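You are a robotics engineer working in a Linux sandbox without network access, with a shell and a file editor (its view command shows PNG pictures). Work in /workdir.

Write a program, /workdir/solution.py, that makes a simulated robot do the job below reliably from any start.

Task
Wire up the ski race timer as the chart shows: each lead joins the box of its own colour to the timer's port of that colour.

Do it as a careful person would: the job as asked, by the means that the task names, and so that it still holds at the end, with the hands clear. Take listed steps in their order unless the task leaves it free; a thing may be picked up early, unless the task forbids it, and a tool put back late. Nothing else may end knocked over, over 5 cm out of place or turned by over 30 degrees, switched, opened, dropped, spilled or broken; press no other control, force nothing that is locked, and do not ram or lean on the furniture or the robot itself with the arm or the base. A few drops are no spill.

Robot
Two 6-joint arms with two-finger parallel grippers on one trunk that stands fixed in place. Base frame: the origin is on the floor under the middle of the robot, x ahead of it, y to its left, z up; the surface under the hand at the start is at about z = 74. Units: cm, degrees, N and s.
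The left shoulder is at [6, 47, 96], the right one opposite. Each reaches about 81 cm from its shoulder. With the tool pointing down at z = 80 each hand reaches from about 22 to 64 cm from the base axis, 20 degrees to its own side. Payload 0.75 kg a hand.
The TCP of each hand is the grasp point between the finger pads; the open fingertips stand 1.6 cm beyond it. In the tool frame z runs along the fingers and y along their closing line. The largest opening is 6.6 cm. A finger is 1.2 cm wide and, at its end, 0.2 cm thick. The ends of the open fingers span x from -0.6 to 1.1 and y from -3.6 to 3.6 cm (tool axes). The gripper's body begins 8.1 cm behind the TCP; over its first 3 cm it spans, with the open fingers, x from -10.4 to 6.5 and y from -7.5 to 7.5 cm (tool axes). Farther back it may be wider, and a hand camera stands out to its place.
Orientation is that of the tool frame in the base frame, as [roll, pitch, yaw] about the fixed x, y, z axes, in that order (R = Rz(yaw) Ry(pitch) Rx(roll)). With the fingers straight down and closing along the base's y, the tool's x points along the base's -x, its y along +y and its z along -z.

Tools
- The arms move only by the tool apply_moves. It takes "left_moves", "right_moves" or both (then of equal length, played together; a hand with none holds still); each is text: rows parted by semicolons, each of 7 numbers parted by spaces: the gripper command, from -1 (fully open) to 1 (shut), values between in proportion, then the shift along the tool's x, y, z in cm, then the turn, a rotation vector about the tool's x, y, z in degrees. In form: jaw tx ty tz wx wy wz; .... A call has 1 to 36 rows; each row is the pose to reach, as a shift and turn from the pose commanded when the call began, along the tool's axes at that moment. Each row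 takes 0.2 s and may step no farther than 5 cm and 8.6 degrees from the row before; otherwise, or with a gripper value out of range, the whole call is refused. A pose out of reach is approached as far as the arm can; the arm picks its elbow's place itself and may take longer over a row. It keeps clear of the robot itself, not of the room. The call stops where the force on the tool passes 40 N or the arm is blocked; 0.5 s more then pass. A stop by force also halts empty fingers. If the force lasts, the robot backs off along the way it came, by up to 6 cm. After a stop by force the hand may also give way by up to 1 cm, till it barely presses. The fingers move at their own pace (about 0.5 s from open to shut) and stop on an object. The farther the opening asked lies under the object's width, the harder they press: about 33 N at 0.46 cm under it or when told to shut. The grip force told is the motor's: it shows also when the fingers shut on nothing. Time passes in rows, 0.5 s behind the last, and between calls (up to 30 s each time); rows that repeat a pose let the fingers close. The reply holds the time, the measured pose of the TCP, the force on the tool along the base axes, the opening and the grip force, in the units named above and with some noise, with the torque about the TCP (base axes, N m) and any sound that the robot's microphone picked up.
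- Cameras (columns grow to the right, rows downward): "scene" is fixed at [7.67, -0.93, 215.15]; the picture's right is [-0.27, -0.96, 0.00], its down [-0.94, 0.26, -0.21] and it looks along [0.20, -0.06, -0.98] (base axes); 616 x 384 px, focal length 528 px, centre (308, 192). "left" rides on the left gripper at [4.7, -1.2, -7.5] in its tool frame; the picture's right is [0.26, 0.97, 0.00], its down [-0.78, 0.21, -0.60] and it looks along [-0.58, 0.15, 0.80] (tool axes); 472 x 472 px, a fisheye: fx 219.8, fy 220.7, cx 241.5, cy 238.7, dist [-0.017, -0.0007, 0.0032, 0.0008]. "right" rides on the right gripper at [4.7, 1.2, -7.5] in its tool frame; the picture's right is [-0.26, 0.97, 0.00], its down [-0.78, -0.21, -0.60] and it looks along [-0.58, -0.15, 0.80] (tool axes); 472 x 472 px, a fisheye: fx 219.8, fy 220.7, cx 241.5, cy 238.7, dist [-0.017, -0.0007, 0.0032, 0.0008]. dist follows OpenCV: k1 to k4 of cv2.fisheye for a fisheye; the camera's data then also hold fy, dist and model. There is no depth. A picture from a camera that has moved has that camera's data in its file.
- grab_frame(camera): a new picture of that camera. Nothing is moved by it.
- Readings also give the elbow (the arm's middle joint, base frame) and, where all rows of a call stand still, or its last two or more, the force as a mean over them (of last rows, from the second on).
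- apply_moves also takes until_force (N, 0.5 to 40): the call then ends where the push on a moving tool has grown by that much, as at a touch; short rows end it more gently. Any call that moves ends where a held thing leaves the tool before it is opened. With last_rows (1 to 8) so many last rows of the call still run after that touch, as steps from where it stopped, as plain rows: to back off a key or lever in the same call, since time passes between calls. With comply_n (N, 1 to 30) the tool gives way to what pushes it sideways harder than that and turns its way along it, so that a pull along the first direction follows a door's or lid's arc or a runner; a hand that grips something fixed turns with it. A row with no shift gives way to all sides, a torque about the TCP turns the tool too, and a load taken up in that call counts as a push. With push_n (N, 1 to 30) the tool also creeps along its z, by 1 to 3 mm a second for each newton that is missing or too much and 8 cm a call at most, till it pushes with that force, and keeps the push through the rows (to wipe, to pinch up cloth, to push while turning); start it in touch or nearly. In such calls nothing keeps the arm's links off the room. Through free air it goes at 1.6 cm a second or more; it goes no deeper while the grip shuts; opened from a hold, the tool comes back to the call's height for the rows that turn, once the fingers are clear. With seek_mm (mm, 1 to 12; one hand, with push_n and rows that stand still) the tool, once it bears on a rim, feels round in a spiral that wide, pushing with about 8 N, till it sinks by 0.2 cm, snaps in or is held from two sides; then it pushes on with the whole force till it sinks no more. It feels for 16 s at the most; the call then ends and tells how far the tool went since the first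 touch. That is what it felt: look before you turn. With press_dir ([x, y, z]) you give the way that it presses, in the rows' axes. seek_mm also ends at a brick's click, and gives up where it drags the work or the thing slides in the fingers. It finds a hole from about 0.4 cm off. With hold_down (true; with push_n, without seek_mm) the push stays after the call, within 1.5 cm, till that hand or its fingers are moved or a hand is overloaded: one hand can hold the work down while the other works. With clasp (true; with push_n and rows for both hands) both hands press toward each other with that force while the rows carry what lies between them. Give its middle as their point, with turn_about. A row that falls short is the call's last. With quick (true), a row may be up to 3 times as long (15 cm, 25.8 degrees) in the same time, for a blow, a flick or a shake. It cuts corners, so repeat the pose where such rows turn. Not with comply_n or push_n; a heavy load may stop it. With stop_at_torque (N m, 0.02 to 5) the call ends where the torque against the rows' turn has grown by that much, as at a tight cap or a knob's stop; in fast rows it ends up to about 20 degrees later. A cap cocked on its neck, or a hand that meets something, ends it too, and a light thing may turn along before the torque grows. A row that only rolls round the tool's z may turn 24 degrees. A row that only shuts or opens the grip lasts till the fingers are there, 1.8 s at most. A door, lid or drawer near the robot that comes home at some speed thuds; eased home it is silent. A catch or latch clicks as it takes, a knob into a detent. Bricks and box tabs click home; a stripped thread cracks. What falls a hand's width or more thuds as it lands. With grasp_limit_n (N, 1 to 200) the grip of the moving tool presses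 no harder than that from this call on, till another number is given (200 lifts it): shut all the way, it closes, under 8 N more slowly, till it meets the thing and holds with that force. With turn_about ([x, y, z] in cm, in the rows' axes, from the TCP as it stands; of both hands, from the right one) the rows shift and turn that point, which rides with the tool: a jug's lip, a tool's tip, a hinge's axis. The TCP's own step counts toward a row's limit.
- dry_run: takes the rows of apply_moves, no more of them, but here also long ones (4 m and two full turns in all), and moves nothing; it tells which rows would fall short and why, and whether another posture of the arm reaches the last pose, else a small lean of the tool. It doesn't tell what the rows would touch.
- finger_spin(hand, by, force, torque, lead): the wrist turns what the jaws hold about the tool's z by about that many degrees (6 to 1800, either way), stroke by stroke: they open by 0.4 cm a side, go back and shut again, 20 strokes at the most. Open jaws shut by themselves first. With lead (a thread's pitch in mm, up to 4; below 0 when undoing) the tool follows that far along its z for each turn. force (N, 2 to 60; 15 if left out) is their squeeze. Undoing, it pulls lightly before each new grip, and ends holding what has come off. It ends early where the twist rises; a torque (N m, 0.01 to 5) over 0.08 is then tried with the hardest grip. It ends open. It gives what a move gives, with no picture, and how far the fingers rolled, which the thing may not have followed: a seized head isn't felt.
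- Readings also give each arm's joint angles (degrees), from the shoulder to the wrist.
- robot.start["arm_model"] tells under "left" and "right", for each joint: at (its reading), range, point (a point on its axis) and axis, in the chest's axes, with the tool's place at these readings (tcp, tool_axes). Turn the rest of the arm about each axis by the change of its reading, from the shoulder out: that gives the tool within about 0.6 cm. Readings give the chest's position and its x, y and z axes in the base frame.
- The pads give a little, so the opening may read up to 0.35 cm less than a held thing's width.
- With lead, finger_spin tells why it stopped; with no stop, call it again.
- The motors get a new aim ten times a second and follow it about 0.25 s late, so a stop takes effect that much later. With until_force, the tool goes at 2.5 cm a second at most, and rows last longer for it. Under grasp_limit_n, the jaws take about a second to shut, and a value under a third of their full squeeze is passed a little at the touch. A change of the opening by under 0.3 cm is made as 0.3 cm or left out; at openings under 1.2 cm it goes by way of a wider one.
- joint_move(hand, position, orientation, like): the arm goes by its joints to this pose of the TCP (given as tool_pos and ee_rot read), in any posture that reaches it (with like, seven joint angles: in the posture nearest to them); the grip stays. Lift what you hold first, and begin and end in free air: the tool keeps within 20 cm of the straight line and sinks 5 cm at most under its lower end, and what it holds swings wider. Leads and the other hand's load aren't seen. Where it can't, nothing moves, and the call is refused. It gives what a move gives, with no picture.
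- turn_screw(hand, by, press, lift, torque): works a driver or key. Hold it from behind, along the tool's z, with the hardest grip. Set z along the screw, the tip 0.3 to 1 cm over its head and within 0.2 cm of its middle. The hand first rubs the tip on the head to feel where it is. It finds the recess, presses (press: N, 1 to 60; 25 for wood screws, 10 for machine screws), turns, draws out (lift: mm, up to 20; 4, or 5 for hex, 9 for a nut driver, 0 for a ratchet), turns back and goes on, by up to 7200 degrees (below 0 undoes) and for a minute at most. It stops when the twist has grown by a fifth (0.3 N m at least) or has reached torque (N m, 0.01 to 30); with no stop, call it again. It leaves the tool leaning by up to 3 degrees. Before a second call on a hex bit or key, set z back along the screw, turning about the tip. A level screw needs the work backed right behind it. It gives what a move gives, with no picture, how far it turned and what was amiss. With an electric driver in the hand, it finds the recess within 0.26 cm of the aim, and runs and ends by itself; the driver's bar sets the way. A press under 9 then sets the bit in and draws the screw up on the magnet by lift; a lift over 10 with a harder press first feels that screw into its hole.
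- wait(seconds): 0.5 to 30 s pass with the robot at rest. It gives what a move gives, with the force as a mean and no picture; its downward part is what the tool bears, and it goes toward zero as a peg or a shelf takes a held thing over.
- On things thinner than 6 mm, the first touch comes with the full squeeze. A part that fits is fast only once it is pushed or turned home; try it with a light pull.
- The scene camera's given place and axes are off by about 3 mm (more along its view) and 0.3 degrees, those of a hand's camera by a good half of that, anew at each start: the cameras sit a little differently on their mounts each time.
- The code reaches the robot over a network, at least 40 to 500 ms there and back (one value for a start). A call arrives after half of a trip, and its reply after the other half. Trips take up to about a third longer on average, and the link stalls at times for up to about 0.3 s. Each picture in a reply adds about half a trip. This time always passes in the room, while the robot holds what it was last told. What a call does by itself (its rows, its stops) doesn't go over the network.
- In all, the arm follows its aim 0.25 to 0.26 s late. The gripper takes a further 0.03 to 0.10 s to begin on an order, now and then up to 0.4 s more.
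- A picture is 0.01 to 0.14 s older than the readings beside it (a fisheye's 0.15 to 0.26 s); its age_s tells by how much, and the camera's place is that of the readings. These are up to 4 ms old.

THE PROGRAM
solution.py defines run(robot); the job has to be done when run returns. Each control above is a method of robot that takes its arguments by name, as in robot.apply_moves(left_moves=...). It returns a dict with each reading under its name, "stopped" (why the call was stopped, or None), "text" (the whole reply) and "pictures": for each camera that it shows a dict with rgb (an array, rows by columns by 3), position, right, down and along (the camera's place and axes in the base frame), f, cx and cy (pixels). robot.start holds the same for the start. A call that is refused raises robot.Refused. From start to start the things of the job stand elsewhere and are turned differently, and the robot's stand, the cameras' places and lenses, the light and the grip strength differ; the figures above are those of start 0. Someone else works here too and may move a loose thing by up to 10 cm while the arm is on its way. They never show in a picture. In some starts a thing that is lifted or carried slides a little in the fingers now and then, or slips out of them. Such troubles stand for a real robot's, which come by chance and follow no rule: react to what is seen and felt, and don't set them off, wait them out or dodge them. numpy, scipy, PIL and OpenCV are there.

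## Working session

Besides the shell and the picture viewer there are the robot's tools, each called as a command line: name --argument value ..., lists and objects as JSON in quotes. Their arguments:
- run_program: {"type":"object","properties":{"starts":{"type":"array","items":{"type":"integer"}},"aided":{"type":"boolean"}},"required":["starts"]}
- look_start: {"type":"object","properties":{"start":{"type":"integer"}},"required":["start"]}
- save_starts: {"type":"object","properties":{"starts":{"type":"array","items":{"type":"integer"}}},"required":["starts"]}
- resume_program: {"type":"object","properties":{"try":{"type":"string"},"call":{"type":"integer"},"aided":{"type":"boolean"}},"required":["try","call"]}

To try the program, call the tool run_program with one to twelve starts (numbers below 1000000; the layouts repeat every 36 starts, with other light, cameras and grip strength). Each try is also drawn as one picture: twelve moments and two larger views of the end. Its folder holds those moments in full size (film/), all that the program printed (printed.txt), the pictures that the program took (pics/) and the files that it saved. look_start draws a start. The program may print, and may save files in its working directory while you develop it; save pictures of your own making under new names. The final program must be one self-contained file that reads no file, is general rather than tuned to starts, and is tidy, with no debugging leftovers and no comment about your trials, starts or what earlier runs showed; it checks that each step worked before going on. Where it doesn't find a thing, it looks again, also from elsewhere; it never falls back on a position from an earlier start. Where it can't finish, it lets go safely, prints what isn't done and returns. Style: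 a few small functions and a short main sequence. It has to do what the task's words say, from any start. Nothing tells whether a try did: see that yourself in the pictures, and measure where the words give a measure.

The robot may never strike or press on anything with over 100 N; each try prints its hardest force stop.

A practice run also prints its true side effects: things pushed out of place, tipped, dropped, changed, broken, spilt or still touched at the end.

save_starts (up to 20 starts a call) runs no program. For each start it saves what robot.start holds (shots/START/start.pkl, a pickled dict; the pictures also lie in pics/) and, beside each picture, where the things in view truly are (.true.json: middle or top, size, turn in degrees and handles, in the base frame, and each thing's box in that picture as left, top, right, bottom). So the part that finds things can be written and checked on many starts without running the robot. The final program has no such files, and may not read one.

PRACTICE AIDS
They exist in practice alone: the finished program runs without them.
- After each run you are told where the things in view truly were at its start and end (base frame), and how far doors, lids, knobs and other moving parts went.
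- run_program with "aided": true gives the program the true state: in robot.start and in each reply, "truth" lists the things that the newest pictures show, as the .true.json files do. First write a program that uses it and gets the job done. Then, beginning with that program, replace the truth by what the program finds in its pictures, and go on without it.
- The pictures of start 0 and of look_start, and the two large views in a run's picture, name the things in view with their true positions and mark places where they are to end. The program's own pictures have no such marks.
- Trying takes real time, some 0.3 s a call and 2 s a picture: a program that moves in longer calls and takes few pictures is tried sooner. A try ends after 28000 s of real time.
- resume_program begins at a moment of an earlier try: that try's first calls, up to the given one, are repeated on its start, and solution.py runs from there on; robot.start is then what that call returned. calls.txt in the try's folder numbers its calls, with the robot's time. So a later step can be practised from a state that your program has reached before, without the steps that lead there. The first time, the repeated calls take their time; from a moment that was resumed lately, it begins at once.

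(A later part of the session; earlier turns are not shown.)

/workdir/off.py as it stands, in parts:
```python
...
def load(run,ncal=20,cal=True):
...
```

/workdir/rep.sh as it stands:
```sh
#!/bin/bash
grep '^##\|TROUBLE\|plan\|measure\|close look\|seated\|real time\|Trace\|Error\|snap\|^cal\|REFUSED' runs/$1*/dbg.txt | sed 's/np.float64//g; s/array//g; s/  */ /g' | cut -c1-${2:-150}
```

```bash
cd /workdir; cp -r src old/src3; cat off.py | head -60; python3 - <<'E'
import pickle
st,lg=pickle.load(open('runs/020_start0/log.pkl','rb'))
for n in range(310,335):
    nm,kw,r=lg[n]
    if isinstance(r,str): print(n+1,nm,r); continue
    t=r['text']
    h='right' if 'right_moves' in kw or kw.get('hand')=='right' or kw.get('camera')=='right' else 'left'
    print(n+1,nm,h,r['stopped'],r[h+'_tool_pos'],r[h+'_contact_force'],r[h+'_width'],r[h+'_joint angles'], [l for l in t.split('\n') if 'reach' in l or 'heard' in l])
E
```

```text
"""offline helper: load a run's log and rebuild arms and views"""
import pickle,sys,glob,time,os
exec(''.join(open(f).read() for f in sorted(glob.glob('/workdir/src/[1-8]*.py'))),globals())
np.set_printoptions(precision=2, suppress=True, linewidth=200)
def dbg(*a): print(*a)
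class Fake:
    def __init__(s,st): s.start=st
def rundir(run): return glob.glob(f'/workdir/runs/{run}*')[0]
def load(run,ncal=20,cal=True):
    d=rundir(run);st,lg=pickle.load(open(d+'/log.pkl','rb'))
    rob=Fake(st);arms=[Arm(rob,'left'),Arm(rob,'right')];views=[]
    for n,(nm,kw,r) in enumerate(lg):
        if not isinstance(r,dict): continue
        if nm=='grab_frame':
            if kw['camera']=='scene': continue
            a=arms[kw['camera']=='right'];v=View(a,r['pictures'][a.hand]);v.n=n+1;v.reply=a.reply;views.append(v)
        else:
            for a in arms: a.reply=r
    for a in arms:
        vs=iter([v for v in views[:ncal] if v.arm is a]);a.move=lambda *x,**k:None;a.look=lambda:next(vs);survey(a);del a.move,a.look
    if cal:
        f=d+'/err.pkl'
        if os.path.exists(f):
            for a,e in zip(arms,pickle.load(open(f,'rb'))): a.error=e
        else:
            print(calibrate(arms,views[:ncal])); pickle.dump([a.error for a in arms],open(f,'wb'))
        for v in views: v.pose=v.corrected(v.arm.error)
    return arms,views,lg
def tile(ims,cols,out='/workdir/v/a.png',sc=1):
    ims=[cv2.resize(i,None,fx=sc,fy=sc,interpolation=cv2.INTER_CUBIC) if sc!=1 else i for i in ims]
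    ims=[np.dstack([i]*3) if i.ndim==2 else i for i in ims]
    H=max(i.shape[0] for i in ims);W=max(i.shape[1] for i in ims)
    ims=[np.pad(i,((0,H-i.shape[0]+2),(0,W-i.shape[1]+2),(0,0))) for i in ims]
    while len(ims)%cols: ims.append(ims[0]*0)
    cv2.imwrite(out,np.clip(np.vstack([np.hstack(ims[i:i+cols]) for i in range(0,len(ims),cols)]),0,255).astype(np.uint8)[...,::-1])
def draw(v,curves,sc=4,r=60,text=None):
    px=np.concatenate([v.pixels(c).reshape(-1,2) for c in curves]);c=np.clip(np.round((px.min(0)+px.max(0))/2).astype(int),0,470)
    im=cv2.resize(np.pad((255*(v.rgb/255.)**.6).astype(np.uint8),((r,r),(r,r),(0,0)))[c[1]:c[1]+2*r,c[0]:c[0]+2*r],None,fx=sc,fy=sc,interpolation=cv2.INTER_CUBIC)
    for p in px: cv2.circle(im,tuple(np.round((p-c+r+.5)*sc-.5).astype(int).tolist()),1,(0,255,255),-1)
    im=im[::-1,::-1].copy()
    cv2.putText(im,str(text if text is not None else getattr(v,'n','')),(3,14),0,.5,(255,255,255),1)
    return im
def scatter(xy,xr,yr,size=(900,700),col=None,gridstep=None,rad=1):
    im=np.full((size[1],size[0],3),255,np.uint8)
    f=lambda p:(int((p[0]-xr[0])/(xr[1]-xr[0])*size[0]),int((yr[1]-p[1])/(yr[1]-yr[0])*size[1]))
    gx,gy=gridstep or (5,5)
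    for x in np.arange(np.ceil(min(xr)/gx)*gx,max(xr),gx): cv2.line(im,f((x,yr[0])),f((x,yr[1])),(220,220,220));cv2.putText(im,f'{x:.3g}',(f((x,0))[0],size[1]-5),0,.4,0)
    for y in np.arange(np.ceil(min(yr)/gy)*gy,max(yr),gy): cv2.line(im,f((xr[0],y)),f((xr[1],y)),(220,220,220));cv2.putText(im,f'{y:.3g}',(2,f((0,y))[1]),0,.4,0)
    for k,p in enumerate(xy):
        if np.isfinite(p).all() and abs(np.array(p)).max()<1e4: cv2.circle(im,f(p),rad,(200,0,0) if col is None else col[k],-1)
    return im
311 apply_moves left None [43.68, -3.29, 79.86] [-4.9, 9.5, 0.9] 1.33 [61.7, 58.3, 0.0, 51.0, -33.3, 58.4, 71.2] []
312 apply_moves left None [43.93, -3.29, 79.91] [-7.4, 13.5, 0.5] 1.33 [61.5, 58.6, 0.0, 50.5, -33.3, 58.4, 70.6] []
313 apply_moves left None [44.25, -3.22, 79.89] [-1.1, -5.0, 1.5] 1.33 [61.3, 58.7, 0.0, 50.5, -33.6, 58.0, 69.9] []
314 apply_moves left None [44.35, -3.19, 79.9] [-8.9, 4.2, -0.1] 1.33 [61.1, 58.7, 0.0, 50.4, -33.6, 58.0, 69.4] []
315 apply_moves left None [44.59, -3.16, 79.92] [-16.5, 9.7, -0.7] 1.33 [60.9, 58.8, 0.0, 50.1, -33.4, 57.9, 68.9] []
316 apply_moves left None [44.81, -3.12, 79.94] [-15.6, 0.7, -1.9] 1.33 [60.7, 58.8, 0.0, 50.0, -33.2, 57.7, 68.7] []
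317 apply_moves left None [44.9, -3.11, 79.94] [-21.6, 5.0, -0.8] 1.33 [60.5, 58.8, 0.0, 50.0, -33.1, 57.5, 68.4] []
318 apply_moves left None [44.93, -3.11, 79.95] [-21.5, 2.2, -0.7] 1.33 [60.5, 58.8, 0.0, 50.0, -33.2, 57.5, 68.4] []
319 apply_moves left None [45.08, -3.14, 79.97] [-28.6, 10.1, -1.3] 1.33 [60.4, 59.1, 0.0, 49.6, -33.2, 57.5, 68.3] []
320 apply_moves left None [45.19, -3.15, 79.97] [-34.4, 11.6, -1.2] 1.33 [60.4, 59.2, 0.0, 49.2, -33.4, 57.6, 68.4] []
321 apply_moves left stopped in row 3 (left hand): the arm was blocked; the commanded pose is now the measured one [45.27, -3.25, 79.97] [3.2, -4.3, -1.0] 1.33 [60.5, 59.7, 0.0, 48.5, -33.7, 58.0, 68.7] []
322 apply_moves left stopped in row 5 (left hand): the arm was blocked; the commanded pose is now the measured one [45.51, -3.26, 79.93] [4.0, -5.7, -0.8] 1.33 [60.4, 60.0, 0.0, 48.1, -34.2, 57.9, 68.9] []
323 apply_moves left None [45.81, -3.17, 79.94] [-29.4, 4.8, -3.4] 1.33 [60.1, 59.9, 0.0, 48.4, -34.6, 57.3, 68.8] []
324 apply_moves left None [45.84, -3.23, 79.88] [1.4, -7.2, 2.8] 1.33 [60.2, 60.1, 0.0, 48.2, -34.7, 57.3, 68.9] []
325 apply_moves left None [45.84, -3.23, 79.87] [2.2, -6.4, 2.4] 1.33 [60.2, 60.1, 0.0, 48.2, -34.8, 57.2, 68.9] []
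326 apply_moves left None [45.84, -3.23, 79.88] [-3.5, 1.2, 1.5] 1.33 [60.2, 60.1, 0.0, 48.2, -34.7, 57.2, 68.9] []
327 apply_moves left None [45.84, -3.23, 79.88] [-3.2, 1.0, 0.1] 1.33 [60.2, 60.1, 0.0, 48.2, -34.7, 57.2, 68.8] []
328 apply_moves left None [45.84, -3.23, 79.88] [-3.4, 2.3, 0.7] 1.33 [60.2, 60.1, 0.0, 48.2, -34.7, 57.2, 68.8] []
329 apply_moves left None [45.84, -3.23, 79.87] [-4.4, 1.6, 1.1] 1.33 [60.2, 60.1, 0.0, 48.2, -34.7, 57.2, 68.8] []
330 apply_moves left None [44.8, -3.41, 79.67] [18.7, 11.4, 2.4] 1.37 [60.9, 59.3, 0.0, 49.8, -34.1, 57.0, 69.2] []
331 apply_moves left None [43.27, -4.18, 79.46] [12.7, 13.0, 1.8] 2.66 [62.3, 59.3, 0.0, 49.9, -33.3, 57.6, 68.8] []
332 apply_moves left None [33.11, -7.92, 84.09] [4.0, -13.6, -1.9] 2.47 [72.1, 51.3, 0.0, 55.9, -30.7, 61.1, 68.5] []
333 apply_moves left None [33.02, -7.92, 84.13] [4.2, -12.2, -2.1] 6.61 [72.3, 51.2, 0.0, 56.0, -31.2, 61.2, 68.9] []Traceback (most recent call last):
  File "<stdin>", line 8, in <module>
KeyError: 'left_tool_pos'
```

```bash
cd /workdir; ./rep.sh 020_start0 170 | head -120
```

```text
cal 0.6057354301572618 [-0.7 -0.29 0.18 2.94 0.94 3.58 0.03 0.02 -0.37 -0.15 0.13 0.05] [ 0.17 0.08 0.03 -1.52 1.75 -0.2 0.09 0.09 0.13 -0.04 0.01 0. ] height 73.97140198
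## ('green', 'box') 50 [(0.93, 37.9, -18.0, 120), (0.89, 42.3, -15.8, 120), (0.25, 43.9, -19.4, -60), (0.23, 38.7, -16.6, -150)] ['left']
 plan right green [ 42.3 -15.8] (-10, -12, 0) (([ 36.3, -11. ]), -60)
 close look 52 1.27 0.48 [ 42.3 -15.8 74.7] [ 42.28 -15.66 74.68] 120 116 pitch -0.1
## ('green', 'box') 70 [(0.96, 35.9, -11.4, 20), (0.9, 37.9, -14.0, 60), (0.28, 31.3, -21.8, -110), (0.26, 32.1, -13.0, -150)] ['left']
 plan right green [ 37.9 -14. ] (10, 0, 0) (([32.3, 7. ]), 60)
 close look 72 1.35 0.55 [ 37.9 -14. 74.7] [ 37.87 -13.97 74.68] 60 59 pitch 0.8
## ('green', 'box') 90 [(0.91, 32.5, 6.6, 60), (0.88, 33.1, -8.4, -90), (0.52, 22.7, -1.4, -170), (0.33, 25.9, -1.0, 10)] ['left']
 plan left green [32.5 6.6] (30, 0, 0) None
 close look 92 1.48 0.51 [32.5 6.6 74.7] [32.58 6.96 74.72] 60 60 pitch 0.2
 measure 100 0.41 held [-0.19 0.13 0.29] [ 0. 1.74 -0.11] socket [0. 0.01 0.02] q [ 33.38 11.05 130.73 -26.05 23.62 49.27]
 push 118 28 [3.5 0.04 0.15] [ 0.42 -0.64 -0.24] [-34.7, 2.8, 1.3] 1.33 snap
 seated 123 0.43 3.11 [-1.39 0. 0.03] [-0. -0.58 -0.28]
## ('green', 'port') 131 [(0.97, 30.3, 10.6, -110), (0.43, 44.1, 32.6, 170), (0.42, 48.3, 32.6, 0), (0.35, 27.9, 30.0, -40)] ['left', 'right']
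 plan left green [30.3 10.6] (30, 0, 0) None
 close look 133 1.37 0.48 [30.3 10.6 74.7] [30.35 10.49 74.7 ] -110 -107 pitch 2.2
 measure 141 0.44 held [ 0.01 0.1 -0.23] [ 0. -3.15 0.09] socket [ 0. -0.04 -0.14] q [ 60.98 41.51 76.28 -21.74 54. 66.6 ]
 call 158 apply_moves stopped: stopped in row 2 (left hand): the force on the tool passed its limit at 40 N (the readings are from after the stop); the commanded pose is 
 call 163 apply_moves stopped: stopped in row 3 (left hand): the force on the tool passed its limit at 40 N (the readings are from after the stop); the commanded pose is 
 seated 171 0.43 2.56 [-1.94 0.09 0.02] [-0. -0.19 -0.43]
 push 181 24 [ 3.08 -0.14 0.02] [-0.04 0.12 -1.18] [-25.7, 6.1, -0.3] 1.33 snap
 seated 186 0.43 3.11 [-1.39 0.07 0.01] [ 0. 0.12 -0.21]
## ('red', 'box') 194 [(0.89, 38.5, -3.6, -90), (0.89, 34.1, -4.6, -80), (0.2, 37.1, -3.2, 10), (0.17, 33.5, -0.2, 100)] ['right']
 plan left red [38.5 -3.6] (30, 0, 0) (([ 36.3, -11. ]), -90)
 close look 196 1.2 0.54 [38.5 -3.6 74.7] [38.63 -3.75 74.67] -90 -84 pitch 0.6
## ('red', 'box') 214 [(0.9, 36.3, -10.6, -90), (0.88, 33.5, -5.8, -70), (0.16, 34.9, -10.0, 0), (0.16, 31.7, -1.6, 120)] ['right']
 plan right red [ 36.3 -10.6] (30, 0, 0) None
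 close look 216 1.27 0.47 [ 36.3 -10.6 74.7] [ 36.25 -10.62 74.71] -90 -90 pitch 1.1
 measure 224 0.42 held [-0.37 0.06 -0.06] [ 0. -0.82 0.26] socket [0. 0.07 0.06] q [ 39.19 14.26 125.31 -22.63 26.62 59.91]
 push 241 32 [ 3.09 -0.12 0.21] [ 0.49 -1.44 -0.83] [-38.3, -2.4, 0.1] 1.33 snap
 seated 246 0.42 2.93 [-1.57 -0.01 0.07] [-0. -0.06 -0.12]
## ('red', 'port') 254 [(0.9, 26.9, -9.0, -80), (0.36, 47.5, -28.0, 100), (0.16, 25.9, -4.8, 110), (0.16, 47.5, -31.2, -90)] ['left', 'right']
 plan left red [26.9 -9. ] (10, 0, 0) (([30.3, -7. ]), -90)
 close look 256 1.35 0.53 [26.9 -9. 74.7] [26.98 -9.03 74.67] -80 -72 pitch 0.2
 TROUBLE the red plug is not where it was seen 258
## ('red', 'port') 264 [(0.97, 26.9, -9.0, -80), (0.28, 47.5, -30.0, -100), (0.2, 25.9, -4.8, 110), (0.15, 44.7, -4.8, -50)] ['left', 'right']
 plan left red [26.9 -9. ] (10, 0, 0) (([36.3, -5. ]), -90)
 close look 266 1.34 0.53 [26.9 -9. 74.7] [26.99 -8.99 74.66] -80 -72 pitch 0.0
 TROUBLE the red plug is not where it was seen 268
## ('red', 'port') 274 [(0.76, 26.7, -8.8, -80), (0.44, 47.9, -27.0, 0), (0.19, 44.1, -26.8, 180), (0.17, 28.3, -9.6, 180)] ['left', 'right']
 plan left red [26.7 -8.8] (30, -12, 0) (([30.3, -7. ]), -90)
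 close look 276 1.27 0.54 [26.7 -8.8 74.7] [26.97 -8.99 74.65] -80 -72 pitch 0.3
## ('red', 'port') 294 [(0.85, 29.5, -7.0, -100), (0.43, 47.9, -27.0, 0), (0.2, 43.5, -26.6, 170), (0.17, 30.3, -3.0, 80)] ['left', 'right']
 plan left red [29.5 -7. ] (30, 0, 0) None
 close look 296 1.33 0.55 [29.5 -7. 74.7] [29.64 -7.06 74.66] -100 -98 pitch 0.3
 measure 304 0.4 held [0.13 0.1 0.05] [-0. -0.03 -0.59] socket [-0. 0.03 -0.07] q [ 63.84 51.16 57.64 -20.16 62.63 65.92]
 call 321 apply_moves stopped: stopped in row 3 (left hand): the arm was blocked; the commanded pose is now the measured one
 call 322 apply_moves stopped: stopped in row 5 (left hand): the arm was blocked; the commanded pose is now the measured one
 seated 334 0.51 1.39 [-3.11 -0.13 -0.07] [ 0. -0.34 0.41]
 call 344 apply_moves stopped: stopped in row 3 (left hand): the force on the tool passed its limit at 40 N (the readings are from after the stop) (hand on the robot's bo
 TROUBLE the left arm did not get to its goal 345
## ('yellow', 'box') 351 [(0.73, 32.3, -17.8, 70), (0.73, 27.5, -17.8, 90), (0.25, 28.9, -17.0, 180), (0.19, 30.7, -18.2, -20)] ['left']
 plan right yellow [ 27.5 -17.8] (30, 0, 0) (([32.3, 11. ]), 90)
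 close look 353 1.24 0.56 [ 27.5 -17.8 74.7] [ 27.59 -17.45 74.71] 90 87 pitch 1.1
 call 358 apply_moves stopped: stopped in row 1 (right hand): the force on the tool passed its limit at 40 N (the readings are from after the stop); the commanded pose is
 TROUBLE the right hand holds no plug 361
## ('yellow', 'box') 367 [(0.81, 27.7, -17.8, 90), (0.73, 32.1, -18.2, 70), (0.19, 29.1, -17.0, 180), (0.17, 26.3, -18.6, 0)] ['left']
 plan right yellow [ 27.7 -17.8] (30, 0, 0) (([32.3, 11. ]), 90)
 close look 369 1.3 0.55 [ 27.7 -17.8 74.7] [ 27.65 -17.46 74.69] 90 87 pitch 1.2
 call 374 apply_moves stopped: stopped in row 1 (right hand): the force on the tool passed its limit at 54 N (the readings are from after the stop); the commanded pose is
 TROUBLE the right hand holds no plug 377
## ('yellow', 'box') 383 [(0.73, 32.3, -17.8, 70), (0.7, 27.5, -17.6, 90), (0.18, 30.7, -18.2, -20), (0.13, 31.1, -16.8, -10)] ['left']
 plan right yellow [ 32.3 -17.8] (10, 0, 0) (([32.3, 7. ]), 60)
 close look 385 1.33 0.54 [ 32.3 -17.8 74.7] [ 32.25 -17.73 74.7 ] 70 73 pitch 0.7
## ('yellow', 'box') 403 [(0.01, 42.7, 1.0, 110), (0.0, 41.1, 1.0, 20), (0.0, 44.1, 1.4, 40), (0.0, 46.5, -4.6, 30)] ['left']
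 TROUBLE no yellow plug lies where it can be grasped 403
## ('yellow', 'box') 409 [(0.0, 46.7, -4.2, -150), (0.0, 45.5, -3.2, -70), (0.0, 47.5, -5.4, -80), (0.0, 48.9, -4.4, -10)] ['left']
 TROUBLE no yellow plug lies where it can be grasped 409
## ('yellow', 'box') 415 [(0.0, 45.9, -3.6, -50), (0.0, 48.1, -30.2, -40), (0.0, 44.9, -4.6, -120), (0.0, 46.7, 35.8, 100)] ['left']
 TROUBLE no yellow plug lies where it can be grasped 415
## ('yellow', 'box') 421 [(0.01, 42.5, 1.0, 110), (0.0, 41.1, 0.6, 40), (0.0, 44.1, 0.6, 180), (0.0, 46.5, -4.6, 20)] ['left']
 TROUBLE no yellow plug lies where it can be grasped 421
## ('yellow', 'box') 427 [(0.0, 46.1, -4.2, 40), (0.0, 47.1, -5.2, -70), (0.0, 45.1, -3.2, -60), (0.0, 48.3, -4.0, 10)] ['left']
 TROUBLE no yellow plug lies where it can be grasped 427
## ('yellow', 'port') 433 [(0.0, 46.7, -4.2, -30), (0.0, 47.9, -3.2, 70), (0.0, 45.9, -5.4, -100), (0.0, 21.1, 52.8, 40)] ['right', 'left']
 TROUBLE no yellow plug lies where it can be grasped 433
## ('yellow', 'port') 439 [(0.0, 46.7, -3.6, -30), (0.0, 45.9, -4.8, -100), (0.0, 47.9, -30.0, -40), (0.0, 47.5, -2.4, 70)] ['right', 'left']
 TROUBLE no yellow plug lies where it can be grasped 439
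## ('yellow', 'port') 445 [(0.01, 42.5, 1.2, 110), (0.0, 41.1, 0.8, 30), (0.0, 44.1, 1.0, 20), (0.0, 46.5, -4.6, 20)] ['right', 'left']
 TROUBLE no yellow plug lies where it can be grasped 445
## ('yellow', 'port') 451 [(0.0, 46.5, -4.2, -40), (0.0, 45.5, -5.2, -110), (0.0, 47.5, -3.2, 60), (0.0, 21.1, 54.2, 40)] ['right', 'left']
 TROUBLE no yellow plug lies where it can be grasped 451
## ('yellow', 'port') 457 [(0.0, 46.1, -3.4, -40), (0.0, 47.7, -3.0, 40), (0.0, 47.9, -29.6, 50), (0.0, 44.9, -4.4, -130)] ['right', 'left']
 TROUBLE no yellow plug lies where it can be grasped 457
## ('yellow', 'port') 463 [(0.01, 43.1, 1.0, -170), (0.0, 43.3, -0.4, -80), (0.0, 41.9, 2.4, -80), (0.0, 46.9, -4.8, 140)] ['right', 'left']
 TROUBLE no yellow plug lies where it can be grasped 463
## ('yellow', 'port') 469 [(0.0, 46.5, -4.2, 40), (0.0, 45.7, -3.0, -70), (0.0, 47.5, -5.2, -70), (0.0, 48.7, -4.0, 10)] ['right', 'left']
 TROUBLE no yellow plug lies where it can be grasped 469
## ('yellow', 'port') 475 [(0.0, 46.3, -3.4, -40), (0.0, 45.5, -4.6, 70), (0.0, 47.3, -2.4, 70), (0.0, 45.9, 35.8, -170)] ['right', 'left']
 TROUBLE no yellow plug lies where it can be grasped 475
## ('blue', 'box') 481 [(0.99, 23.7, 8.2, -90), (0.89, 25.9, 8.0, -110), (0.36, 23.7, 12.2, 100), (0.24, 27.3, 12.0, 70)] ['right']
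 plan left blue [23.7 8.2] (10, -12, 0) (([32.3, 9. ]), 30)
 close look 483 1.18 0.48 [23.7 8.2 74.7] [23.8 8.06 74.65] -90 -89 pitch 0.6
## ('blue', 'box') 501 [(0.77, 32.1, 9.0, 20), (0.76, 26.7, 6.8, -50), (0.34, 28.3, 7.2, -150), (0.3, 23.9, 9.8, 140)] ['right']
 plan right blue [32.1 9. ] (30, 0, 0) None
 close look 503 1.09 0.44 [32.1 9. 74.7] [32.39 9.09 74.65] 20 23 pitch -3.1
 measure 511 0.37 held [-0.21 0.02 0.09] [-0.01 10.05 0.17] socket [0. 0.12 0.08] q [ 23. 8.79 137.32 -45.27 28.06 61.32]
 push 529 28 [ 3.26 -0.15 0.21] [ 1.03 -1.45 -1.19] [-25.8, -0.5, -1.2] 1.33 snap
 seated 534 0.33 3.04 [-1.46 -0.03 0.07] [-0. -0.68 -0.06]
## ('blue', 'port') 542 [(0.74, 27.5, 2.0, 80), (0.46, 47.5, -45.8, -100), (0.27, 43.9, -45.6, 170), (0.25, 26.9, -2.0, -100)] ['right']
 plan right blue [27.5 2. ] (10, 0, 0) (([32.3, 7. ]), 90)
 close look 544 1.12 0.47 [27.5 2. 74.7] [27.55 2.24 74.71] 80 81 pitch 0.7
## ('blue', 'port') 562 [(0.78, 32.1, 6.6, 90), (0.46, 47.5, -45.8, -100), (0.26, 44.1, -45.6, 170), (0.22, 32.3, 2.6, -90)] ['right']
 plan right blue [32.1 6.6] (30, 0, 0) None
 close look 564 1.19 0.49 [32.1 6.6 74.7] [32.22 6.82 74.7 ] 90 91 pitch 1.2
 measure 572 0.42 held [-0.19 0. -0.1 ] [-0. -1.43 -0.06] socket [-0. -0.08 0.03] q [ 53.64 27.23 102.06 -20.48 40.03 69.98]
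 call 592 apply_moves stopped: stopped in row 3 (right hand): the force on the tool passed its limit at 40 N (the readings are from after the stop); the commanded pose is
 push 595 36 [ 3.09 -0.15 0.19] [ 1.3 -1.37 -1.41] [-27.4, 1.3, -4.5] 1.33 snap
 seated 600 0.4 2.94 [-1.56 0.05 -0.01] [ 0. 0.09 -0.6 ]
 seated 604 0.38 3.1 [-1.4 -0. 0.03] [-0. -0.72 -0.07]
 seated 608 0.43 2.95 [-1.55 0. -0.02] [ 0. 0.1 -0.37]
 seated 612 0.44 2.98 [-1.52 0.01 0.05] [-0. -0.3 -0.05]
 seated 615 0.48 1.21 [-3.29 -0.13 0.01] [-0. 0.09 0.51]
 call 628 apply_moves stopped: stopped in row 3 (left hand): the arm was blocked; the commanded pose is now the measured one
 call 629 apply_moves stopped: stopped in row 5 (left hand): the arm was blocked; the commanded pose is now the measured one
 call 630 apply_moves stopped: stopped in row 5 (left hand): the arm was blocked; the commanded pose is now the measured one
 call 631 apply_moves stopped: stopped in row 5 (left hand): the arm was blocked; the commanded pose is now the measured one
 push 631 36 [ 2.89 -0.36 0.11] [-2.35 0.27 0.75] [4.9, -7.2, -0.2] 1.33 snap
 seated 636 0.43 2.99 [-1.51 0.02 -0. ] [ 0. 0.32 -0.36]
 seated 640 0.34 2.96 [-1.54 0.04 0.06] [-0. -0.35 -0.27]
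```

```bash
cd /workdir; python3 - <<'E'
import pickle
st,lg=pickle.load(open('runs/020_start0/log.pkl','rb'))
for n in (320,323,325,329):
    nm,kw,r=lg[n]
    print(n+1,kw); print(r['text'][:900]); print([k for k in r.keys()]); print()
E
grep -n 'push\|sweep\|measure\|seated' runs/020_start0/dbg.txt | sed 's/  */ /g' | cut -c1-140 | head -130
```

```text
321 {'left_moves': '1.0000 -0.8397 0.6652 0.3784 -0.4708 -0.5011 -0.7236;1.0000 -0.8397 0.6652 0.3784 -0.4708 -0.5011 -0.7236;1.0000 -0.8397 0.6652 0.3784 -0.4708 -0.5011 -0.7236'}
time_s: 651.5
left_tool_pos: [45.27, -3.25, 79.97]
left_ee_rot: [176.7, 33.2, 172.5]
left_contact_force: [3.2, -4.3, -1.0]
left_mean force: [-34.63, 9.71, -2.05]
left_torque: [-0.09, -0.1, 0.02]
left_width: 1.33
left_grip_force: 32.7
left_joint angles: [60.5, 59.7, 0.0, 48.5, -33.7, 58.0, 68.7]
left_elbow: [20.31, 21.89, 106.01]
right_tool_pos: [31.48, -37.66, 101.21]
right_ee_rot: [177.8, 2.0, 179.3]
right_contact_force: [-1.7, 0.1, -1.0]
right_mean force: [1.45, 0.48, 0.14]
right_torque: [0.02, -0.05, 0.03]
right_width: 6.53
right_grip_force: 0.1
right_joint angles: [19.1, -17.5, 0.0, 117.5, 1.5, 77.4, 19.4]
right_elbow: [2.88, -48.11, 126.4]
left joints allow a turn about the tool's z of: [240.0, -100.0]
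chest position: [0.02, -0.01, 96.0]
chest axes: [[1.0, 0.0001, 0.0], [-0.0001, 1.0, 0.0], [0.0, 0.0, 1.0]]
stops so far: 3, the hardest at 40 N
stopped in row 3 (left hand): the arm w
['stopped', 'text', 'time_s', 'left_tool_pos', 'left_ee_rot', 'left_contact_force', 'left_mean force', 'left_torque', 'left_width', 'left_grip_force', 'left_joint angles', 'left_elbow', 'right_tool_pos', 'right_ee_rot', 'right_contact_force', 'right_mean force', 'right_torque', 'right_width', 'right_grip_force', 'right_joint angles', 'right_elbow', "left joints allow a turn about the tool's z of", 'chest position', 'chest axes', 'stops so far', 'stopped in row 3 (left hand)', 'truth', 'pictures']

324 {'left_moves': '1.0000 -0.2196 0.1069 0.1513 0.1789 -0.3882 0.2322;1.0000 -0.2196 0.1069 0.1513 0.1789 -0.3882 0.2322;1.0000 -0.2196 0.1069 0.1513 0.1789 -0.3882 0.2322'}
time_s: 657.6
left_tool_pos: [45.84, -3.23, 79.88]
left_ee_rot: [176.8, 34.2, 172.3]
left_contact_force: [1.4, -7.2, 2.8]
left_mean force: [2.56, -8.43, 2.42]
left_torque: [0.18, -0.03, 0.27]
left_width: 1.33
left_grip_force: 33.5
left_joint angles: [60.2, 60.1, 0.0, 48.2, -34.7, 57.3, 68.9]
left_elbow: [20.41, 21.9, 105.81]
right_tool_pos: [31.48, -37.66, 101.24]
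right_ee_rot: [177.7, 2.0, 179.3]
right_contact_force: [-0.5, -0.2, -1.1]
right_mean force: [-1.28, -0.09, -0.58]
right_torque: [0.01, -0.09, 0.0]
right_width: 6.53
right_grip_force: 0.0
right_joint angles: [19.1, -17.4, 0.0, 117.5, 1.5, 77.4, 19.4]
right_elbow: [2.88, -48.11, 126.4]
left joints allow a turn about the tool's z of: [240.0, -100.0]
chest position: [-0.0, -0.02, 96.0]
chest axes: [[1.0, 0.0, 0.0001], [0.0, 1.0, 0.0], [-0.0001, 0.0, 1.0]]
stops so far: 4, the hardest at 40 N
['stopped', 'text', 'time_s', 'left_tool_pos', 'left_ee_rot', 'left_contact_force', 'left_mean force', 'left_torque', 'left_width', 'left_grip_force', 'left_joint angles', 'left_elbow', 'right_tool_pos', 'right_ee_rot', 'right_contact_force', 'right_mean force', 'right_torque', 'right_width', 'right_grip_force', 'right_joint angles', 'right_elbow', "left joints allow a turn about the tool's z of", 'chest position', 'chest axes', 'stops so far', 'truth', 'pictures']

326 {'left_moves': '1.0000 0.0058 -0.0009 0.0076 0.0007 0.0001 -0.0000;1.0000 0.0058 -0.0009 0.0076 0.0007 0.0001 -0.0000;1.0000 0.0058 -0.0009 0.0076 0.0007 0.0001 -0.0000'}
time_s: 660.5
left_tool_pos: [45.84, -3.23, 79.88]
left_ee_rot: [176.8, 34.2, 172.3]
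left_contact_force: [-3.5, 1.2, 1.5]
left_mean force: [-3.27, 1.85, 1.6]
left_torque: [0.02, -0.11, 0.13]
left_width: 1.33
left_grip_force: 32.4
left_joint angles: [60.2, 60.1, 0.0, 48.2, -34.7, 57.2, 68.9]
left_elbow: [20.41, 21.9, 105.81]
right_tool_pos: [31.48, -37.65, 101.24]
right_ee_rot: [177.7, 2.0, 179.3]
right_contact_force: [-1.5, -0.1, -0.2]
right_mean force: [-0.8, -0.2, -0.46]
right_torque: [-0.02, -0.08, 0.03]
right_width: 6.53
right_grip_force: 0.0
right_joint angles: [19.1, -17.4, 0.0, 117.4, 1.5, 77.4, 19.4]
right_elbow: [2.88, -48.11, 126.4]
left joints allow a turn about the tool's z of: [240.0, -100.0]
chest position: [-0.0, -0.02, 96.0]
chest axes: [[1.0, 0.0, 0.0001], [0.0, 1.0, -0.0001], [-0.0001, 0.0001, 1.0]]
stops so far: 4, the hardest at 40 N
['stopped', 'text', 'time_s', 'left_tool_pos', 'left_ee_rot', 'left_contact_force', 'left_mean force', 'left_torque', 'left_width', 'left_grip_force', 'left_joint angles', 'left_elbow', 'right_tool_pos', 'right_ee_rot', 'right_contact_force', 'right_mean force', 'right_torque', 'right_width', 'right_grip_force', 'right_joint angles', 'right_elbow', "left joints allow a turn about the tool's z of", 'chest position', 'chest axes', 'stops so far', 'truth', 'pictures']

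330 {'left_moves': '1.0000 2.1660 -1.8678 -1.3266 1.5354 1.0508 1.6231;1.0000 4.3319 -3.7356 -2.6533 3.0708 2.1016 3.2463;1.0000 6.4979 -5.6035 -3.9799 4.6062 3.1525 4.8694;1.0000 6.4979 -5.6035 -3.9799 4.6062 3.1525 4.8694;1.0000 6.4979 -5.6035 -3.9799 4.6062 3.1525 4.8694'}
time_s: 666.8
left_tool_pos: [44.8, -3.41, 79.67]
left_ee_rot: [176.8, 33.3, 171.9]
left_contact_force: [18.7, 11.4, 2.4]
left_mean force: [18.07, 13.19, 2.24]
left_torque: [-0.13, -0.13, -0.04]
left_width: 1.37
left_grip_force: 32.4
left_joint angles: [60.9, 59.3, 0.0, 49.8, -34.1, 57.0, 69.2]
left_elbow: [20.01, 21.8, 106.19]
right_tool_pos: [31.49, -37.65, 101.25]
right_ee_rot: [177.7, 2.0, 179.3]
right_contact_force: [-0.1, -0.1, -1.5]
right_mean force: [-0.49, 0.01, -0.64]
right_torque: [-0.01, -0.07, 0.03]
right_width: 6.53
right_grip_force: 0.1
right_joint angles: [19.1, -17.4, 0.0, 117.4, 1.5, 77.4, 19.4]
right_elbow: [2.88, -48.11, 126.4]
left joints allow a turn about the tool's z of: [240.0, -100.0]
chest position: [0.03, -0.0, 96.0]
chest axes: [[1.0, 0.0, -0.0003], [0.0, 1.0, -0.0002], [0.0003, 0.0002, 1.0]]
stops so far: 4, the hardest at 40 N
['stopped', 'text', 'time_s', 'left_tool_pos', 'left_ee_rot', 'left_contact_force', 'left_mean force', 'left_torque', 'left_width', 'left_grip_force', 'left_joint angles', 'left_elbow', 'right_tool_pos', 'right_ee_rot', 'right_contact_force', 'right_mean force', 'right_torque', 'right_width', 'right_grip_force', 'right_joint angles', 'right_elbow', "left joints allow a turn about the tool's z of", 'chest position', 'chest axes', 'stops so far', 'truth', 'pictures']

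26: measure 100 0.41 held [-0.19 0.13 0.29] [ 0. 1.74 -0.11] socket [0. 0.01 0.02] q [ 33.38 11.05 130.73 -26.05 23.62 49.27]
36: sweep 109 0.15 [0.94 0.05 0.21] [-4.2, 1.2, -0.5]
37: push 110 8 [1.19 0.08 0.2 ] [ 0.04 -0.42 -0.01] [-13.0, 3.1, 3.6] 1.33 None
38: push 111 12 [1.37 0.06 0.18] [ 0.11 -0.42 -0.16] [-17.7, 2.8, 2.5] 1.33 None
39: push 112 16 [1.66 0.06 0.16] [ 0.19 -0.41 -0.12] [-18.5, 1.3, -0.3] 1.33 None
40: push 113 20 [1.79 0.07 0.15] [ 0.27 -0.41 -0.17] [-26.6, 2.3, 1.3] 1.33 None
41: push 114 24 [2. 0.06 0.17] [ 0.42 -0.53 -0.36] [-29.7, -0.7, 2.3] 1.33 None
42: push 115 28 [2.38 0.08 0.17] [ 0.31 -0.6 -0.32] [-32.0, 2.0, 1.2] 1.33 None
43: push 116 28 [2.75 0.03 0.16] [ 0.46 -0.6 -0.52] [-31.3, -0.2, 0.6] 1.33 None
44: push 117 28 [3.19 0.04 0.15] [ 0.44 -0.67 -0.33] [-29.7, 0.9, -0.9] 1.33 None
45: push 118 28 [3.5 0.04 0.15] [ 0.42 -0.64 -0.24] [-34.7, 2.8, 1.3] 1.33 snap
46: seated 123 0.43 3.11 [-1.39 0. 0.03] [-0. -0.58 -0.28]
55: measure 141 0.44 held [ 0.01 0.1 -0.23] [ 0. -3.15 0.09] socket [ 0. -0.04 -0.14] q [ 60.98 41.51 76.28 -21.74 54. 66.6 ]
65: sweep 150 0.15 [0.76 0.09 0.25] [-1.9, 2.4, 0.5]
66: push 151 8 [1.01 0.1 0.26] [ 0.06 -0.3 -0.24] [-12.4, 7.1, -0.6] 1.33 None
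67: push 152 12 [1.11 0.11 0.26] [ 0.05 -0.2 -0.45] [-13.8, 1.8, 0.0] 1.33 None
68: push 153 16 [1.23 0.13 0.27] [ 0.04 -0.2 -0.55] [-21.1, 6.9, 0.5] 1.33 None
69: push 154 20 [1.25 0.12 0.25] [ 0.15 0.1 -0.53] [-28.7, 8.9, 1.0] 1.33 None
70: push 155 24 [1.26 0.13 0.24] [ 0.24 0.2 -0.49] [-33.2, 9.3, 0.9] 1.33 None
71: push 156 28 [1.25 0.13 0.25] [ 0.33 0.19 -0.45] [-34.3, 10.5, 0.7] 1.33 None
72: push 157 32 [1.26 0.12 0.25] [ 0.42 0.18 -0.51] [-36.4, 8.9, -0.4] 1.33 None
73: call 158 apply_moves stopped: stopped in row 2 (left hand): the force on the tool passed its limit at 40 N (the readings are from after 
74: push 158 36 [1.29 0.06 0.2 ] [ 0.5 0.08 -0.46] [3.8, -8.6, 2.4] 1.33 None
75: push 159 36 [1.64 0.12 0.24] [ 0.8 -0.16 -0.68] [-37.9, 11.2, -1.5] 1.33 None
76: push 160 36 [1.84 0.09 0.24] [ 0.95 -0.37 -0.79] [-37.4, 10.0, -1.4] 1.33 None
77: push 161 36 [2.05 0.07 0.23] [ 1.18 -0.6 -0.85] [-33.3, 3.8, -0.5] 1.33 None
78: push 162 36 [2.08 0.07 0.23] [ 1.17 -0.6 -0.86] [-35.0, 6.3, -0.9] 1.33 None
79: call 163 apply_moves stopped: stopped in row 3 (left hand): the force on the tool passed its limit at 40 N (the readings are from after 
80: push 163 36 [2.13 0. 0.17] [ 1.16 -0.8 -0.75] [2.4, -4.9, 0.3] 1.33 None
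81: push 164 36 [2.19 0.1 0.19] [ 1.24 -0.81 -0.8 ] [-31.3, 1.6, -1.1] 1.33 None
82: push 165 36 [2.22 0.1 0.19] [ 1.24 -0.81 -0.8 ] [-35.8, 8.7, -1.6] 1.33 None
83: push 166 36 [2.47 0.08 0.24] [ 1.44 -1.24 -0.95] [-32.2, 4.6, -3.0] 1.33 None
84: seated 171 0.43 2.56 [-1.94 0.09 0.02] [-0. -0.19 -0.43]
85: push 177 8 [ 2.59 -0.11 0.02] [-0.18 -0.17 -0.64] [-14.6, 6.8, 3.5] 1.33 None
86: push 178 12 [ 2.59 -0.13 0.01] [-0.26 0.04 -0.8 ] [-19.8, 9.5, 2.6] 1.33 None
87: push 179 16 [ 2.7 -0.12 0.02] [-0.09 0.13 -0.91] [-23.1, 9.8, 1.6] 1.33 None
88: push 180 20 [ 2.89 -0.14 0.01] [-0.02 0.22 -1.08] [-24.9, 4.8, 0.2] 1.33 None
89: push 181 24 [ 3.08 -0.14 0.02] [-0.04 0.12 -1.18] [-25.7, 6.1, -0.3] 1.33 snap
90: seated 186 0.43 3.11 [-1.39 0.07 0.01] [ 0. 0.12 -0.21]
107: measure 224 0.42 held [-0.37 0.06 -0.06] [ 0. -0.82 0.26] socket [0. 0.07 0.06] q [ 39.19 14.26 125.31 -22.63 26.62 59.91]
117: sweep 233 0.15 [ 0.8 -0.01 0.1 ] [-2.2, -0.6, 0.7]
118: push 234 8 [ 1.01 -0.01 0.15] [-0.23 -0.54 0.53] [-7.8, 0.2, -0.6] 1.33 None
119: push 235 12 [ 1.22 -0.01 0.14] [-0.06 -0.64 0.33] [-12.2, 0.7, 0.4] 1.33 None
120: push 236 16 [ 1.54 -0.01 0.19] [ 0.02 -0.84 0.28] [-15.4, -0.9, -2.5] 1.33 None
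121: push 237 20 [ 1.76 -0.04 0.24] [ 0.18 -1.06 0.08] [-22.0, -0.2, 0.7] 1.33 None
122: push 238 24 [ 2.01 -0.04 0.18] [ 0.18 -0.94 -0.23] [-28.2, -2.7, 1.1] 1.33 None
123: push 239 28 [ 2.32 -0.07 0.19] [ 0.34 -1.03 -0.33] [-28.5, 0.1, -3.1] 1.33 None
124: push 240 32 [ 2.81 -0.12 0.2 ] [ 0.5 -1.34 -0.63] [-33.9, -0.3, -2.3] 1.33 None
125: push 241 32 [ 3.09 -0.12 0.21] [ 0.49 -1.44 -0.83] [-38.3, -2.4, 0.1] 1.33 snap
126: seated 246 0.42 2.93 [-1.57 -0.01 0.07] [-0. -0.06 -0.12]
151: measure 304 0.4 held [0.13 0.1 0.05] [-0. -0.03 -0.59] socket [-0. 0.03 -0.07] q [ 63.84 51.16 57.64 -20.16 62.63 65.92]
161: sweep 313 0.15 [ 0.74 -0.04 0.21] [-1.1, -5.0, 1.5]
162: push 314 8 [ 0.84 -0.04 0.22] [ 0.35 -0.19 -1.09] [-8.9, 4.2, -0.1] 1.33 None
163: push 315 12 [ 1.08 -0.02 0.24] [ 0.25 -0.18 -1.15] [-16.5, 9.7, -0.7] 1.33 None
164: push 316 16 [1.3 0.01 0.26] [-0.02 -0.16 -1.21] [-15.6, 0.7, -1.9] 1.33 None
165: push 317 20 [ 1.39 -0. 0.26] [-0.03 -0.17 -1.41] [-21.6, 5.0, -0.8] 1.33 None
166: push 318 24 [1.42 0.01 0.27] [-0.03 -0.16 -1.31] [-21.5, 2.2, -0.7] 1.33 None
167: push 319 28 [ 1.58 -0.03 0.3 ] [-0.06 -0.36 -1.41] [-28.6, 10.1, -1.3] 1.33 None
168: push 320 32 [ 1.69 -0.03 0.31] [-0.15 -0.45 -1.27] [-34.4, 11.6, -1.2] 1.33 None
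169: call 321 apply_moves stopped: stopped in row 3 (left hand): the arm was blocked; the commanded pose is now the measured one
170: push 321 36 [ 1.78 -0.11 0.33] [ 0. -0.76 -1.07] [3.2, -4.3, -1.0] 1.33 None
171: call 322 apply_moves stopped: stopped in row 5 (left hand): the arm was blocked; the commanded pose is now the measured one
172: push 322 36 [ 2.03 -0.1 0.33] [-0.04 -1.26 -0.96] [4.0, -5.7, -0.8] 1.33 None
173: push 323 36 [ 2.34 -0.03 0.38] [-0.1 -1.67 -1.24] [-29.4, 4.8, -3.4] 1.33 None
174: push 324 36 [ 2.38 -0.1 0.33] [-0.19 -1.77 -1.28] [1.4, -7.2, 2.8] 1.33 None
175: push 325 36 [ 2.38 -0.1 0.32] [-0.19 -1.77 -1.28] [2.2, -6.4, 2.4] 1.33 None
176: push 326 36 [ 2.38 -0.1 0.33] [-0.19 -1.77 -1.28] [-3.5, 1.2, 1.5] 1.33 None
177: push 327 36 [ 2.38 -0.1 0.33] [-0.19 -1.77 -1.28] [-3.2, 1.0, 0.1] 1.33 None
178: push 328 36 [ 2.38 -0.1 0.33] [-0.2 -1.77 -1.38] [-3.4, 2.3, 0.7] 1.33 None
179: push 329 36 [ 2.38 -0.1 0.32] [-0.2 -1.77 -1.38] [-4.4, 1.6, 1.1] 1.33 None
180: seated 334 0.51 1.39 [-3.11 -0.13 -0.07] [ 0. -0.34 0.41]
181: push 340 8 [-4.27 -3.77 -1.26] [-0.13 2.17 -4.29] [2.2, -3.8, -0.3] 0.0 None
182: call 344 apply_moves stopped: stopped in row 3 (left hand): the force on the tool passed its limit at 40 N (the readings are from after
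191: call 358 apply_moves stopped: stopped in row 1 (right hand): the force on the tool passed its limit at 40 N (the readings are from afte
201: call 374 apply_moves stopped: stopped in row 1 (right hand): the force on the tool passed its limit at 54 N (the readings are from afte
254: measure 511 0.37 held [-0.21 0.02 0.09] [-0.01 10.05 0.17] socket [0. 0.12 0.08] q [ 23. 8.79 137.32 -45.27 28.06 61.32]
264: sweep 520 0.15 [ 0.61 -0.06 0.01] [-3.6, -1.2, -1.3]
265: sweep 521 0.08 [ 0.81 -0.06 0.07] [-2.7, -0.5, -0.7]
266: push 522 8 [ 1.03 -0.03 0.09] [-0.15 -0.1 0.02] [-9.0, -0.9, -0.4] 1.33 None
267: push 523 12 [ 1.29 -0.04 0.13] [ 0.01 -0.13 -0.08] [-14.5, -1.0, 1.3] 1.33 None
268: push 524 16 [ 1.45 -0.08 0.11] [ 0.26 -0.04 -0.59] [-22.4, -1.3, 6.4] 1.33 None
269: push 525 20 [ 1.7 -0.11 0.09] [ 0.71 -0.16 -1.02] [-22.5, -1.7, 3.0] 1.33 None
270: push 526 24 [ 1.99 -0.14 0.09] [ 0.85 -0.43 -1.13] [-26.4, -2.2, 1.6] 1.33 None
271: push 527 28 [ 2.43 -0.16 0.16] [ 0.89 -0.72 -1.21] [-27.2, -2.2, -1.1] 1.33 None
272: push 528 28 [ 2.83 -0.16 0.18] [ 0.97 -1.13 -1.21] [-26.4, -0.8, -1.3] 1.33 None
273: push 529 28 [ 3.26 -0.15 0.21] [ 1.03 -1.45 -1.19] [-25.8, -0.5, -1.2] 1.33 snap
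274: seated 534 0.33 3.04 [-1.46 -0.03 0.07] [-0. -0.68 -0.06]
291: measure 572 0.42 held [-0.19 0. -0.1 ] [-0. -1.43 -0.06] socket [-0. -0.08 0.03] q [ 53.64 27.23 102.06 -20.48 40.03 69.98]
301: sweep 581 0.15 [ 0.52 -0.01 0.14] [-1.2, 2.9, -1.3]
302: sweep 582 0.08 [ 0.68 -0.03 0.14] [-1.1, 1.5, 0.0]
303: push 583 8 [ 0.77 -0.01 0.15] [-0.14 -0.42 0.36] [-7.4, 0.1, -0.6] 1.33 None
304: push 584 12 [ 1.02 -0.04 0.21] [ 0.12 -0.62 0.31] [-7.0, 1.8, -1.0] 1.33 None
305: push 585 16 [ 1.22 -0.04 0.2 ] [ 0.21 -0.61 0.26] [-17.3, -2.9, -1.6] 1.33 None
306: push 586 20 [ 1.39 -0.08 0.21] [ 0.29 -0.62 -0.1 ] [-24.3, -2.5, -0.2] 1.33 None
307: push 587 24 [ 1.42 -0.09 0.21] [ 0.56 -0.64 -0.35] [-25.7, 0.4, 0.7] 1.33 None
308: push 588 28 [ 1.45 -0.09 0.19] [ 0.56 -0.42 -0.36] [-32.7, -4.2, 0.6] 1.33 None
309: push 589 32 [ 1.48 -0.1 0.18] [ 0.65 -0.43 -0.51] [-35.2, -3.8, -0.3] 1.33 None
310: push 590 36 [ 1.54 -0.11 0.2 ] [ 0.82 -0.46 -0.91] [-38.3, -4.2, -0.4] 1.33 None
311: push 591 36 [ 1.7 -0.08 0.18] [ 1. -0.58 -1.22] [-37.3, -3.8, -1.5] 1.33 None
312: call 592 apply_moves stopped: stopped in row 3 (right hand): the force on the tool passed its limit at 40 N (the readings are from afte
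313: push 592 36 [ 1.75 -0. 0.21] [ 0.82 -0.56 -1.12] [-0.7, -1.1, -0.7] 1.33 None
314: push 593 36 [ 2.14 -0.14 0.16] [ 0.9 -0.66 -1.37] [-31.8, -0.1, -3.1] 1.33 None
315: push 594 36 [ 2.54 -0.14 0.17] [ 1.06 -1.07 -1.36] [-31.1, -0.9, -3.1] 1.33 None
316: push 595 36 [ 3.09 -0.15 0.19] [ 1.3 -1.37 -1.41] [-27.4, 1.3, -4.5] 1.33 snap
317: seated 600 0.4 2.94 [-1.56 0.05 -0.01] [ 0. 0.09 -0.6 ]
318: seated 604 0.38 3.1 [-1.4 -0. 0.03] [-0. -0.72 -0.07]
319: seated 608 0.43 2.95 [-1.55 0. -0.02] [ 0. 0.1 -0.37]
320: seated 612 0.44 2.98 [-1.52 0.01 0.05] [-0. -0.3 -0.05]
321: seated 615 0.48 1.21 [-3.29 -0.13 0.01] [-0. 0.09 0.51]
322: push 621 8 [ 1.18 -0.31 0.03] [-0.49 0.44 0.28] [-7.1, 1.5, 2.0] 1.33 None
323: push 622 12 [ 1.36 -0.29 0.01] [-0.91 0.67 0.23] [-2.8, -14.1, 0.3] 1.33 None
324: push 623 16 [ 1.56 -0.27 -0.02] [-1.5 0.81 0.47] [-8.8, -10.2, -0.3] 1.33 None
325: push 624 20 [ 1.73 -0.27 -0.02] [-1.93 0.94 0.52] [-13.2, -9.7, -0.3] 1.33 None
326: push 625 24 [ 1.88 -0.24 0.02] [-2.35 1.06 0.76] [-15.6, -7.2, -0.6] 1.33 None
327: push 626 28 [ 1.98 -0.26 0.03] [-2.77 1.18 0.81] [-25.7, 4.9, -2.7] 1.33 None
328: push 627 32 [ 2.01 -0.26 0.04] [-2.77 1.29 0.81] [-29.0, 7.6, -3.7] 1.33 None
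329: call 628 apply_moves stopped: stopped in row 3 (left hand): the arm was blocked; the commanded pose is now the measured one
330: push 628 36 [ 2.07 -0.33 0. ] [-2.85 1.19 0.95] [4.1, -5.5, -0.8] 1.33 None
331: call 629 apply_moves stopped: stopped in row 5 (left hand): the arm was blocked; the commanded pose is now the measured one
332: push 629 36 [ 2.34 -0.35 0.07] [-2.98 0.69 0.8 ] [2.6, -6.0, -1.2] 1.33 None
333: call 630 apply_moves stopped: stopped in row 5 (left hand): the arm was blocked; the commanded pose is now the measured one
334: push 630 36 [ 2.56 -0.34 0.1 ] [-2.75 0.38 0.74] [2.7, -3.5, -1.0] 1.33 None
335: call 631 apply_moves stopped: stopped in row 5 (left hand): the arm was blocked; the commanded pose is now the measured one
336: push 631 36 [ 2.89 -0.36 0.11] [-2.35 0.27 0.75] [4.9, -7.2, -0.2] 1.33 snap
337: seated 636 0.43 2.99 [-1.51 0.02 -0. ] [ 0. 0.32 -0.36]
338: seated 640 0.34 2.96 [-1.54 0.04 0.06] [-0. -0.35 -0.27]
339: seated 644 0.4 2.93 [-1.57 -0.04 -0.01] [ 0. 0.04 -0.56]
372: seated 744 0.43 3.01 [-1.49 0.02 0.04] [-0. -0.28 -0.23]
373: seated 748 0.41 2.94 [-1.56 0.04 -0.02] [ 0. 0.17 -0.39]
374: seated 752 0.41 2.97 [-1.53 0.05 0.06] [-0. -0.14 -0.18]
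```

```bash
cd /workdir; python3 - <<'E'
import pickle
st,lg=pickle.load(open('runs/020_start0/log.pkl','rb'))
for n in (320,321,322,323,324):
    nm,kw,r=lg[n]
    print(n+1,kw['left_moves'].split(';')[-1], len(kw['left_moves'].split(';'))); print([l for l in r['text'].split('\n') if not l.startswith(('right','chest','left_t','left_e','left_j'))]); print()
import collections
c=collections.Counter()
import re,glob
for d in glob.glob('runs/0*/log.pkl'):
    try: st,lg=pickle.load(open(d,'rb'))
    except Exception as e: continue
    for nm,kw,r in lg:
        if isinstance(r,dict):
            for l in r['text'].split('\n'):
                if not re.match(r'(left_|right_|chest|time_s|stops so far|left joints|right joints)',l): c[re.sub(r'[-\d.]+','#',l)[:200]]+=1
        else: c['REF '+re.sub(r'[-\d.]+','#',str(r))[:200]]+=1
for k,v in c.most_common(): print(v,k)
E
```

```text
321 1.0000 -0.8397 0.6652 0.3784 -0.4708 -0.5011 -0.7236 3
['time_s: 651.5', 'left_contact_force: [3.2, -4.3, -1.0]', 'left_mean force: [-34.63, 9.71, -2.05]', 'left_width: 1.33', 'left_grip_force: 32.7', "left joints allow a turn about the tool's z of: [240.0, -100.0]", 'stops so far: 3, the hardest at 40 N', 'stopped in row 3 (left hand): the arm was blocked; the commanded pose is now the measured one']

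322 1.0000 -6.2840 6.3342 3.1098 -4.5151 -3.2086 -4.9461 5
['time_s: 653.8', 'left_contact_force: [4.0, -5.7, -0.8]', 'left_mean force: [-33.14, 8.82, -0.97]', 'left_width: 1.33', 'left_grip_force: 33.4', "left joints allow a turn about the tool's z of: [240.0, -100.0]", 'stops so far: 4, the hardest at 40 N', 'stopped in row 5 (left hand): the arm was blocked; the commanded pose is now the measured one']

323 1.0000 -6.2593 6.3504 3.1575 -4.5573 -3.1897 -4.9201 5
['time_s: 655.6', 'left_contact_force: [-29.4, 4.8, -3.4]', 'left_mean force: [-28.99, 5.42, -3.82]', 'left_width: 1.33', 'left_grip_force: 33.4', "left joints allow a turn about the tool's z of: [240.0, -100.0]", 'stops so far: 4, the hardest at 40 N']

324 1.0000 -0.2196 0.1069 0.1513 0.1789 -0.3882 0.2322 3
['time_s: 657.6', 'left_contact_force: [1.4, -7.2, 2.8]', 'left_mean force: [2.56, -8.43, 2.42]', 'left_width: 1.33', 'left_grip_force: 33.5', "left joints allow a turn about the tool's z of: [240.0, -100.0]", 'stops so far: 4, the hardest at 40 N']

325 1.0000 0.0021 -0.0523 0.0683 0.0943 -0.0927 -0.0167 3
['time_s: 659.0', 'left_contact_force: [2.2, -6.4, 2.4]', 'left_mean force: [2.1, -7.28, 2.08]', 'left_width: 1.33', 'left_grip_force: 33.4', "left joints allow a turn about the tool's z of: [240.0, -100.0]", 'stops so far: 4, the hardest at 40 N']

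991 taken
54 left hand out of reach, approached as far as the arm can: row # (row #: the arm can't take that pose from this posture; short by # cm and # degrees)
26 stopped in row # (left hand): the force on the tool passed its limit at # N (the readings are from after the stop); the commanded pose is now the measured one
17 heard: snap
15 stopped in row # (right hand): the force on the tool passed its limit at # N (the readings are from after the stop); the commanded pose is now the measured one
6 stopped in row # (left hand): the arm was blocked; the commanded pose is now the measured one
2 left hand out of reach, approached as far as the arm can: row # (row #: the arm would meet the robot's body; short by # cm and # degrees)
2 heard: thud
1 heard: pop
1 right hand out of reach, approached as far as the arm can: row # (row #: the arm would meet the robot's body; short by # cm and # degrees)
1 REF row # steps farther than a row can; nothing moved
1 stopped in row # (left hand): the held thing left the tool; the commanded pose is now the measured one
1 heard: thud, thud
1 the left tool went since the first touch: [#, #, #]
1 stopped in row # (left hand): it sank and bears again, or is held from two sides; the commanded pose is now the measured one
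1 stopped in row # (left hand): the force on the tool passed its limit at # N (the readings are from after the stop) (hand on the robot's body); the commanded pose is now the measured one
```

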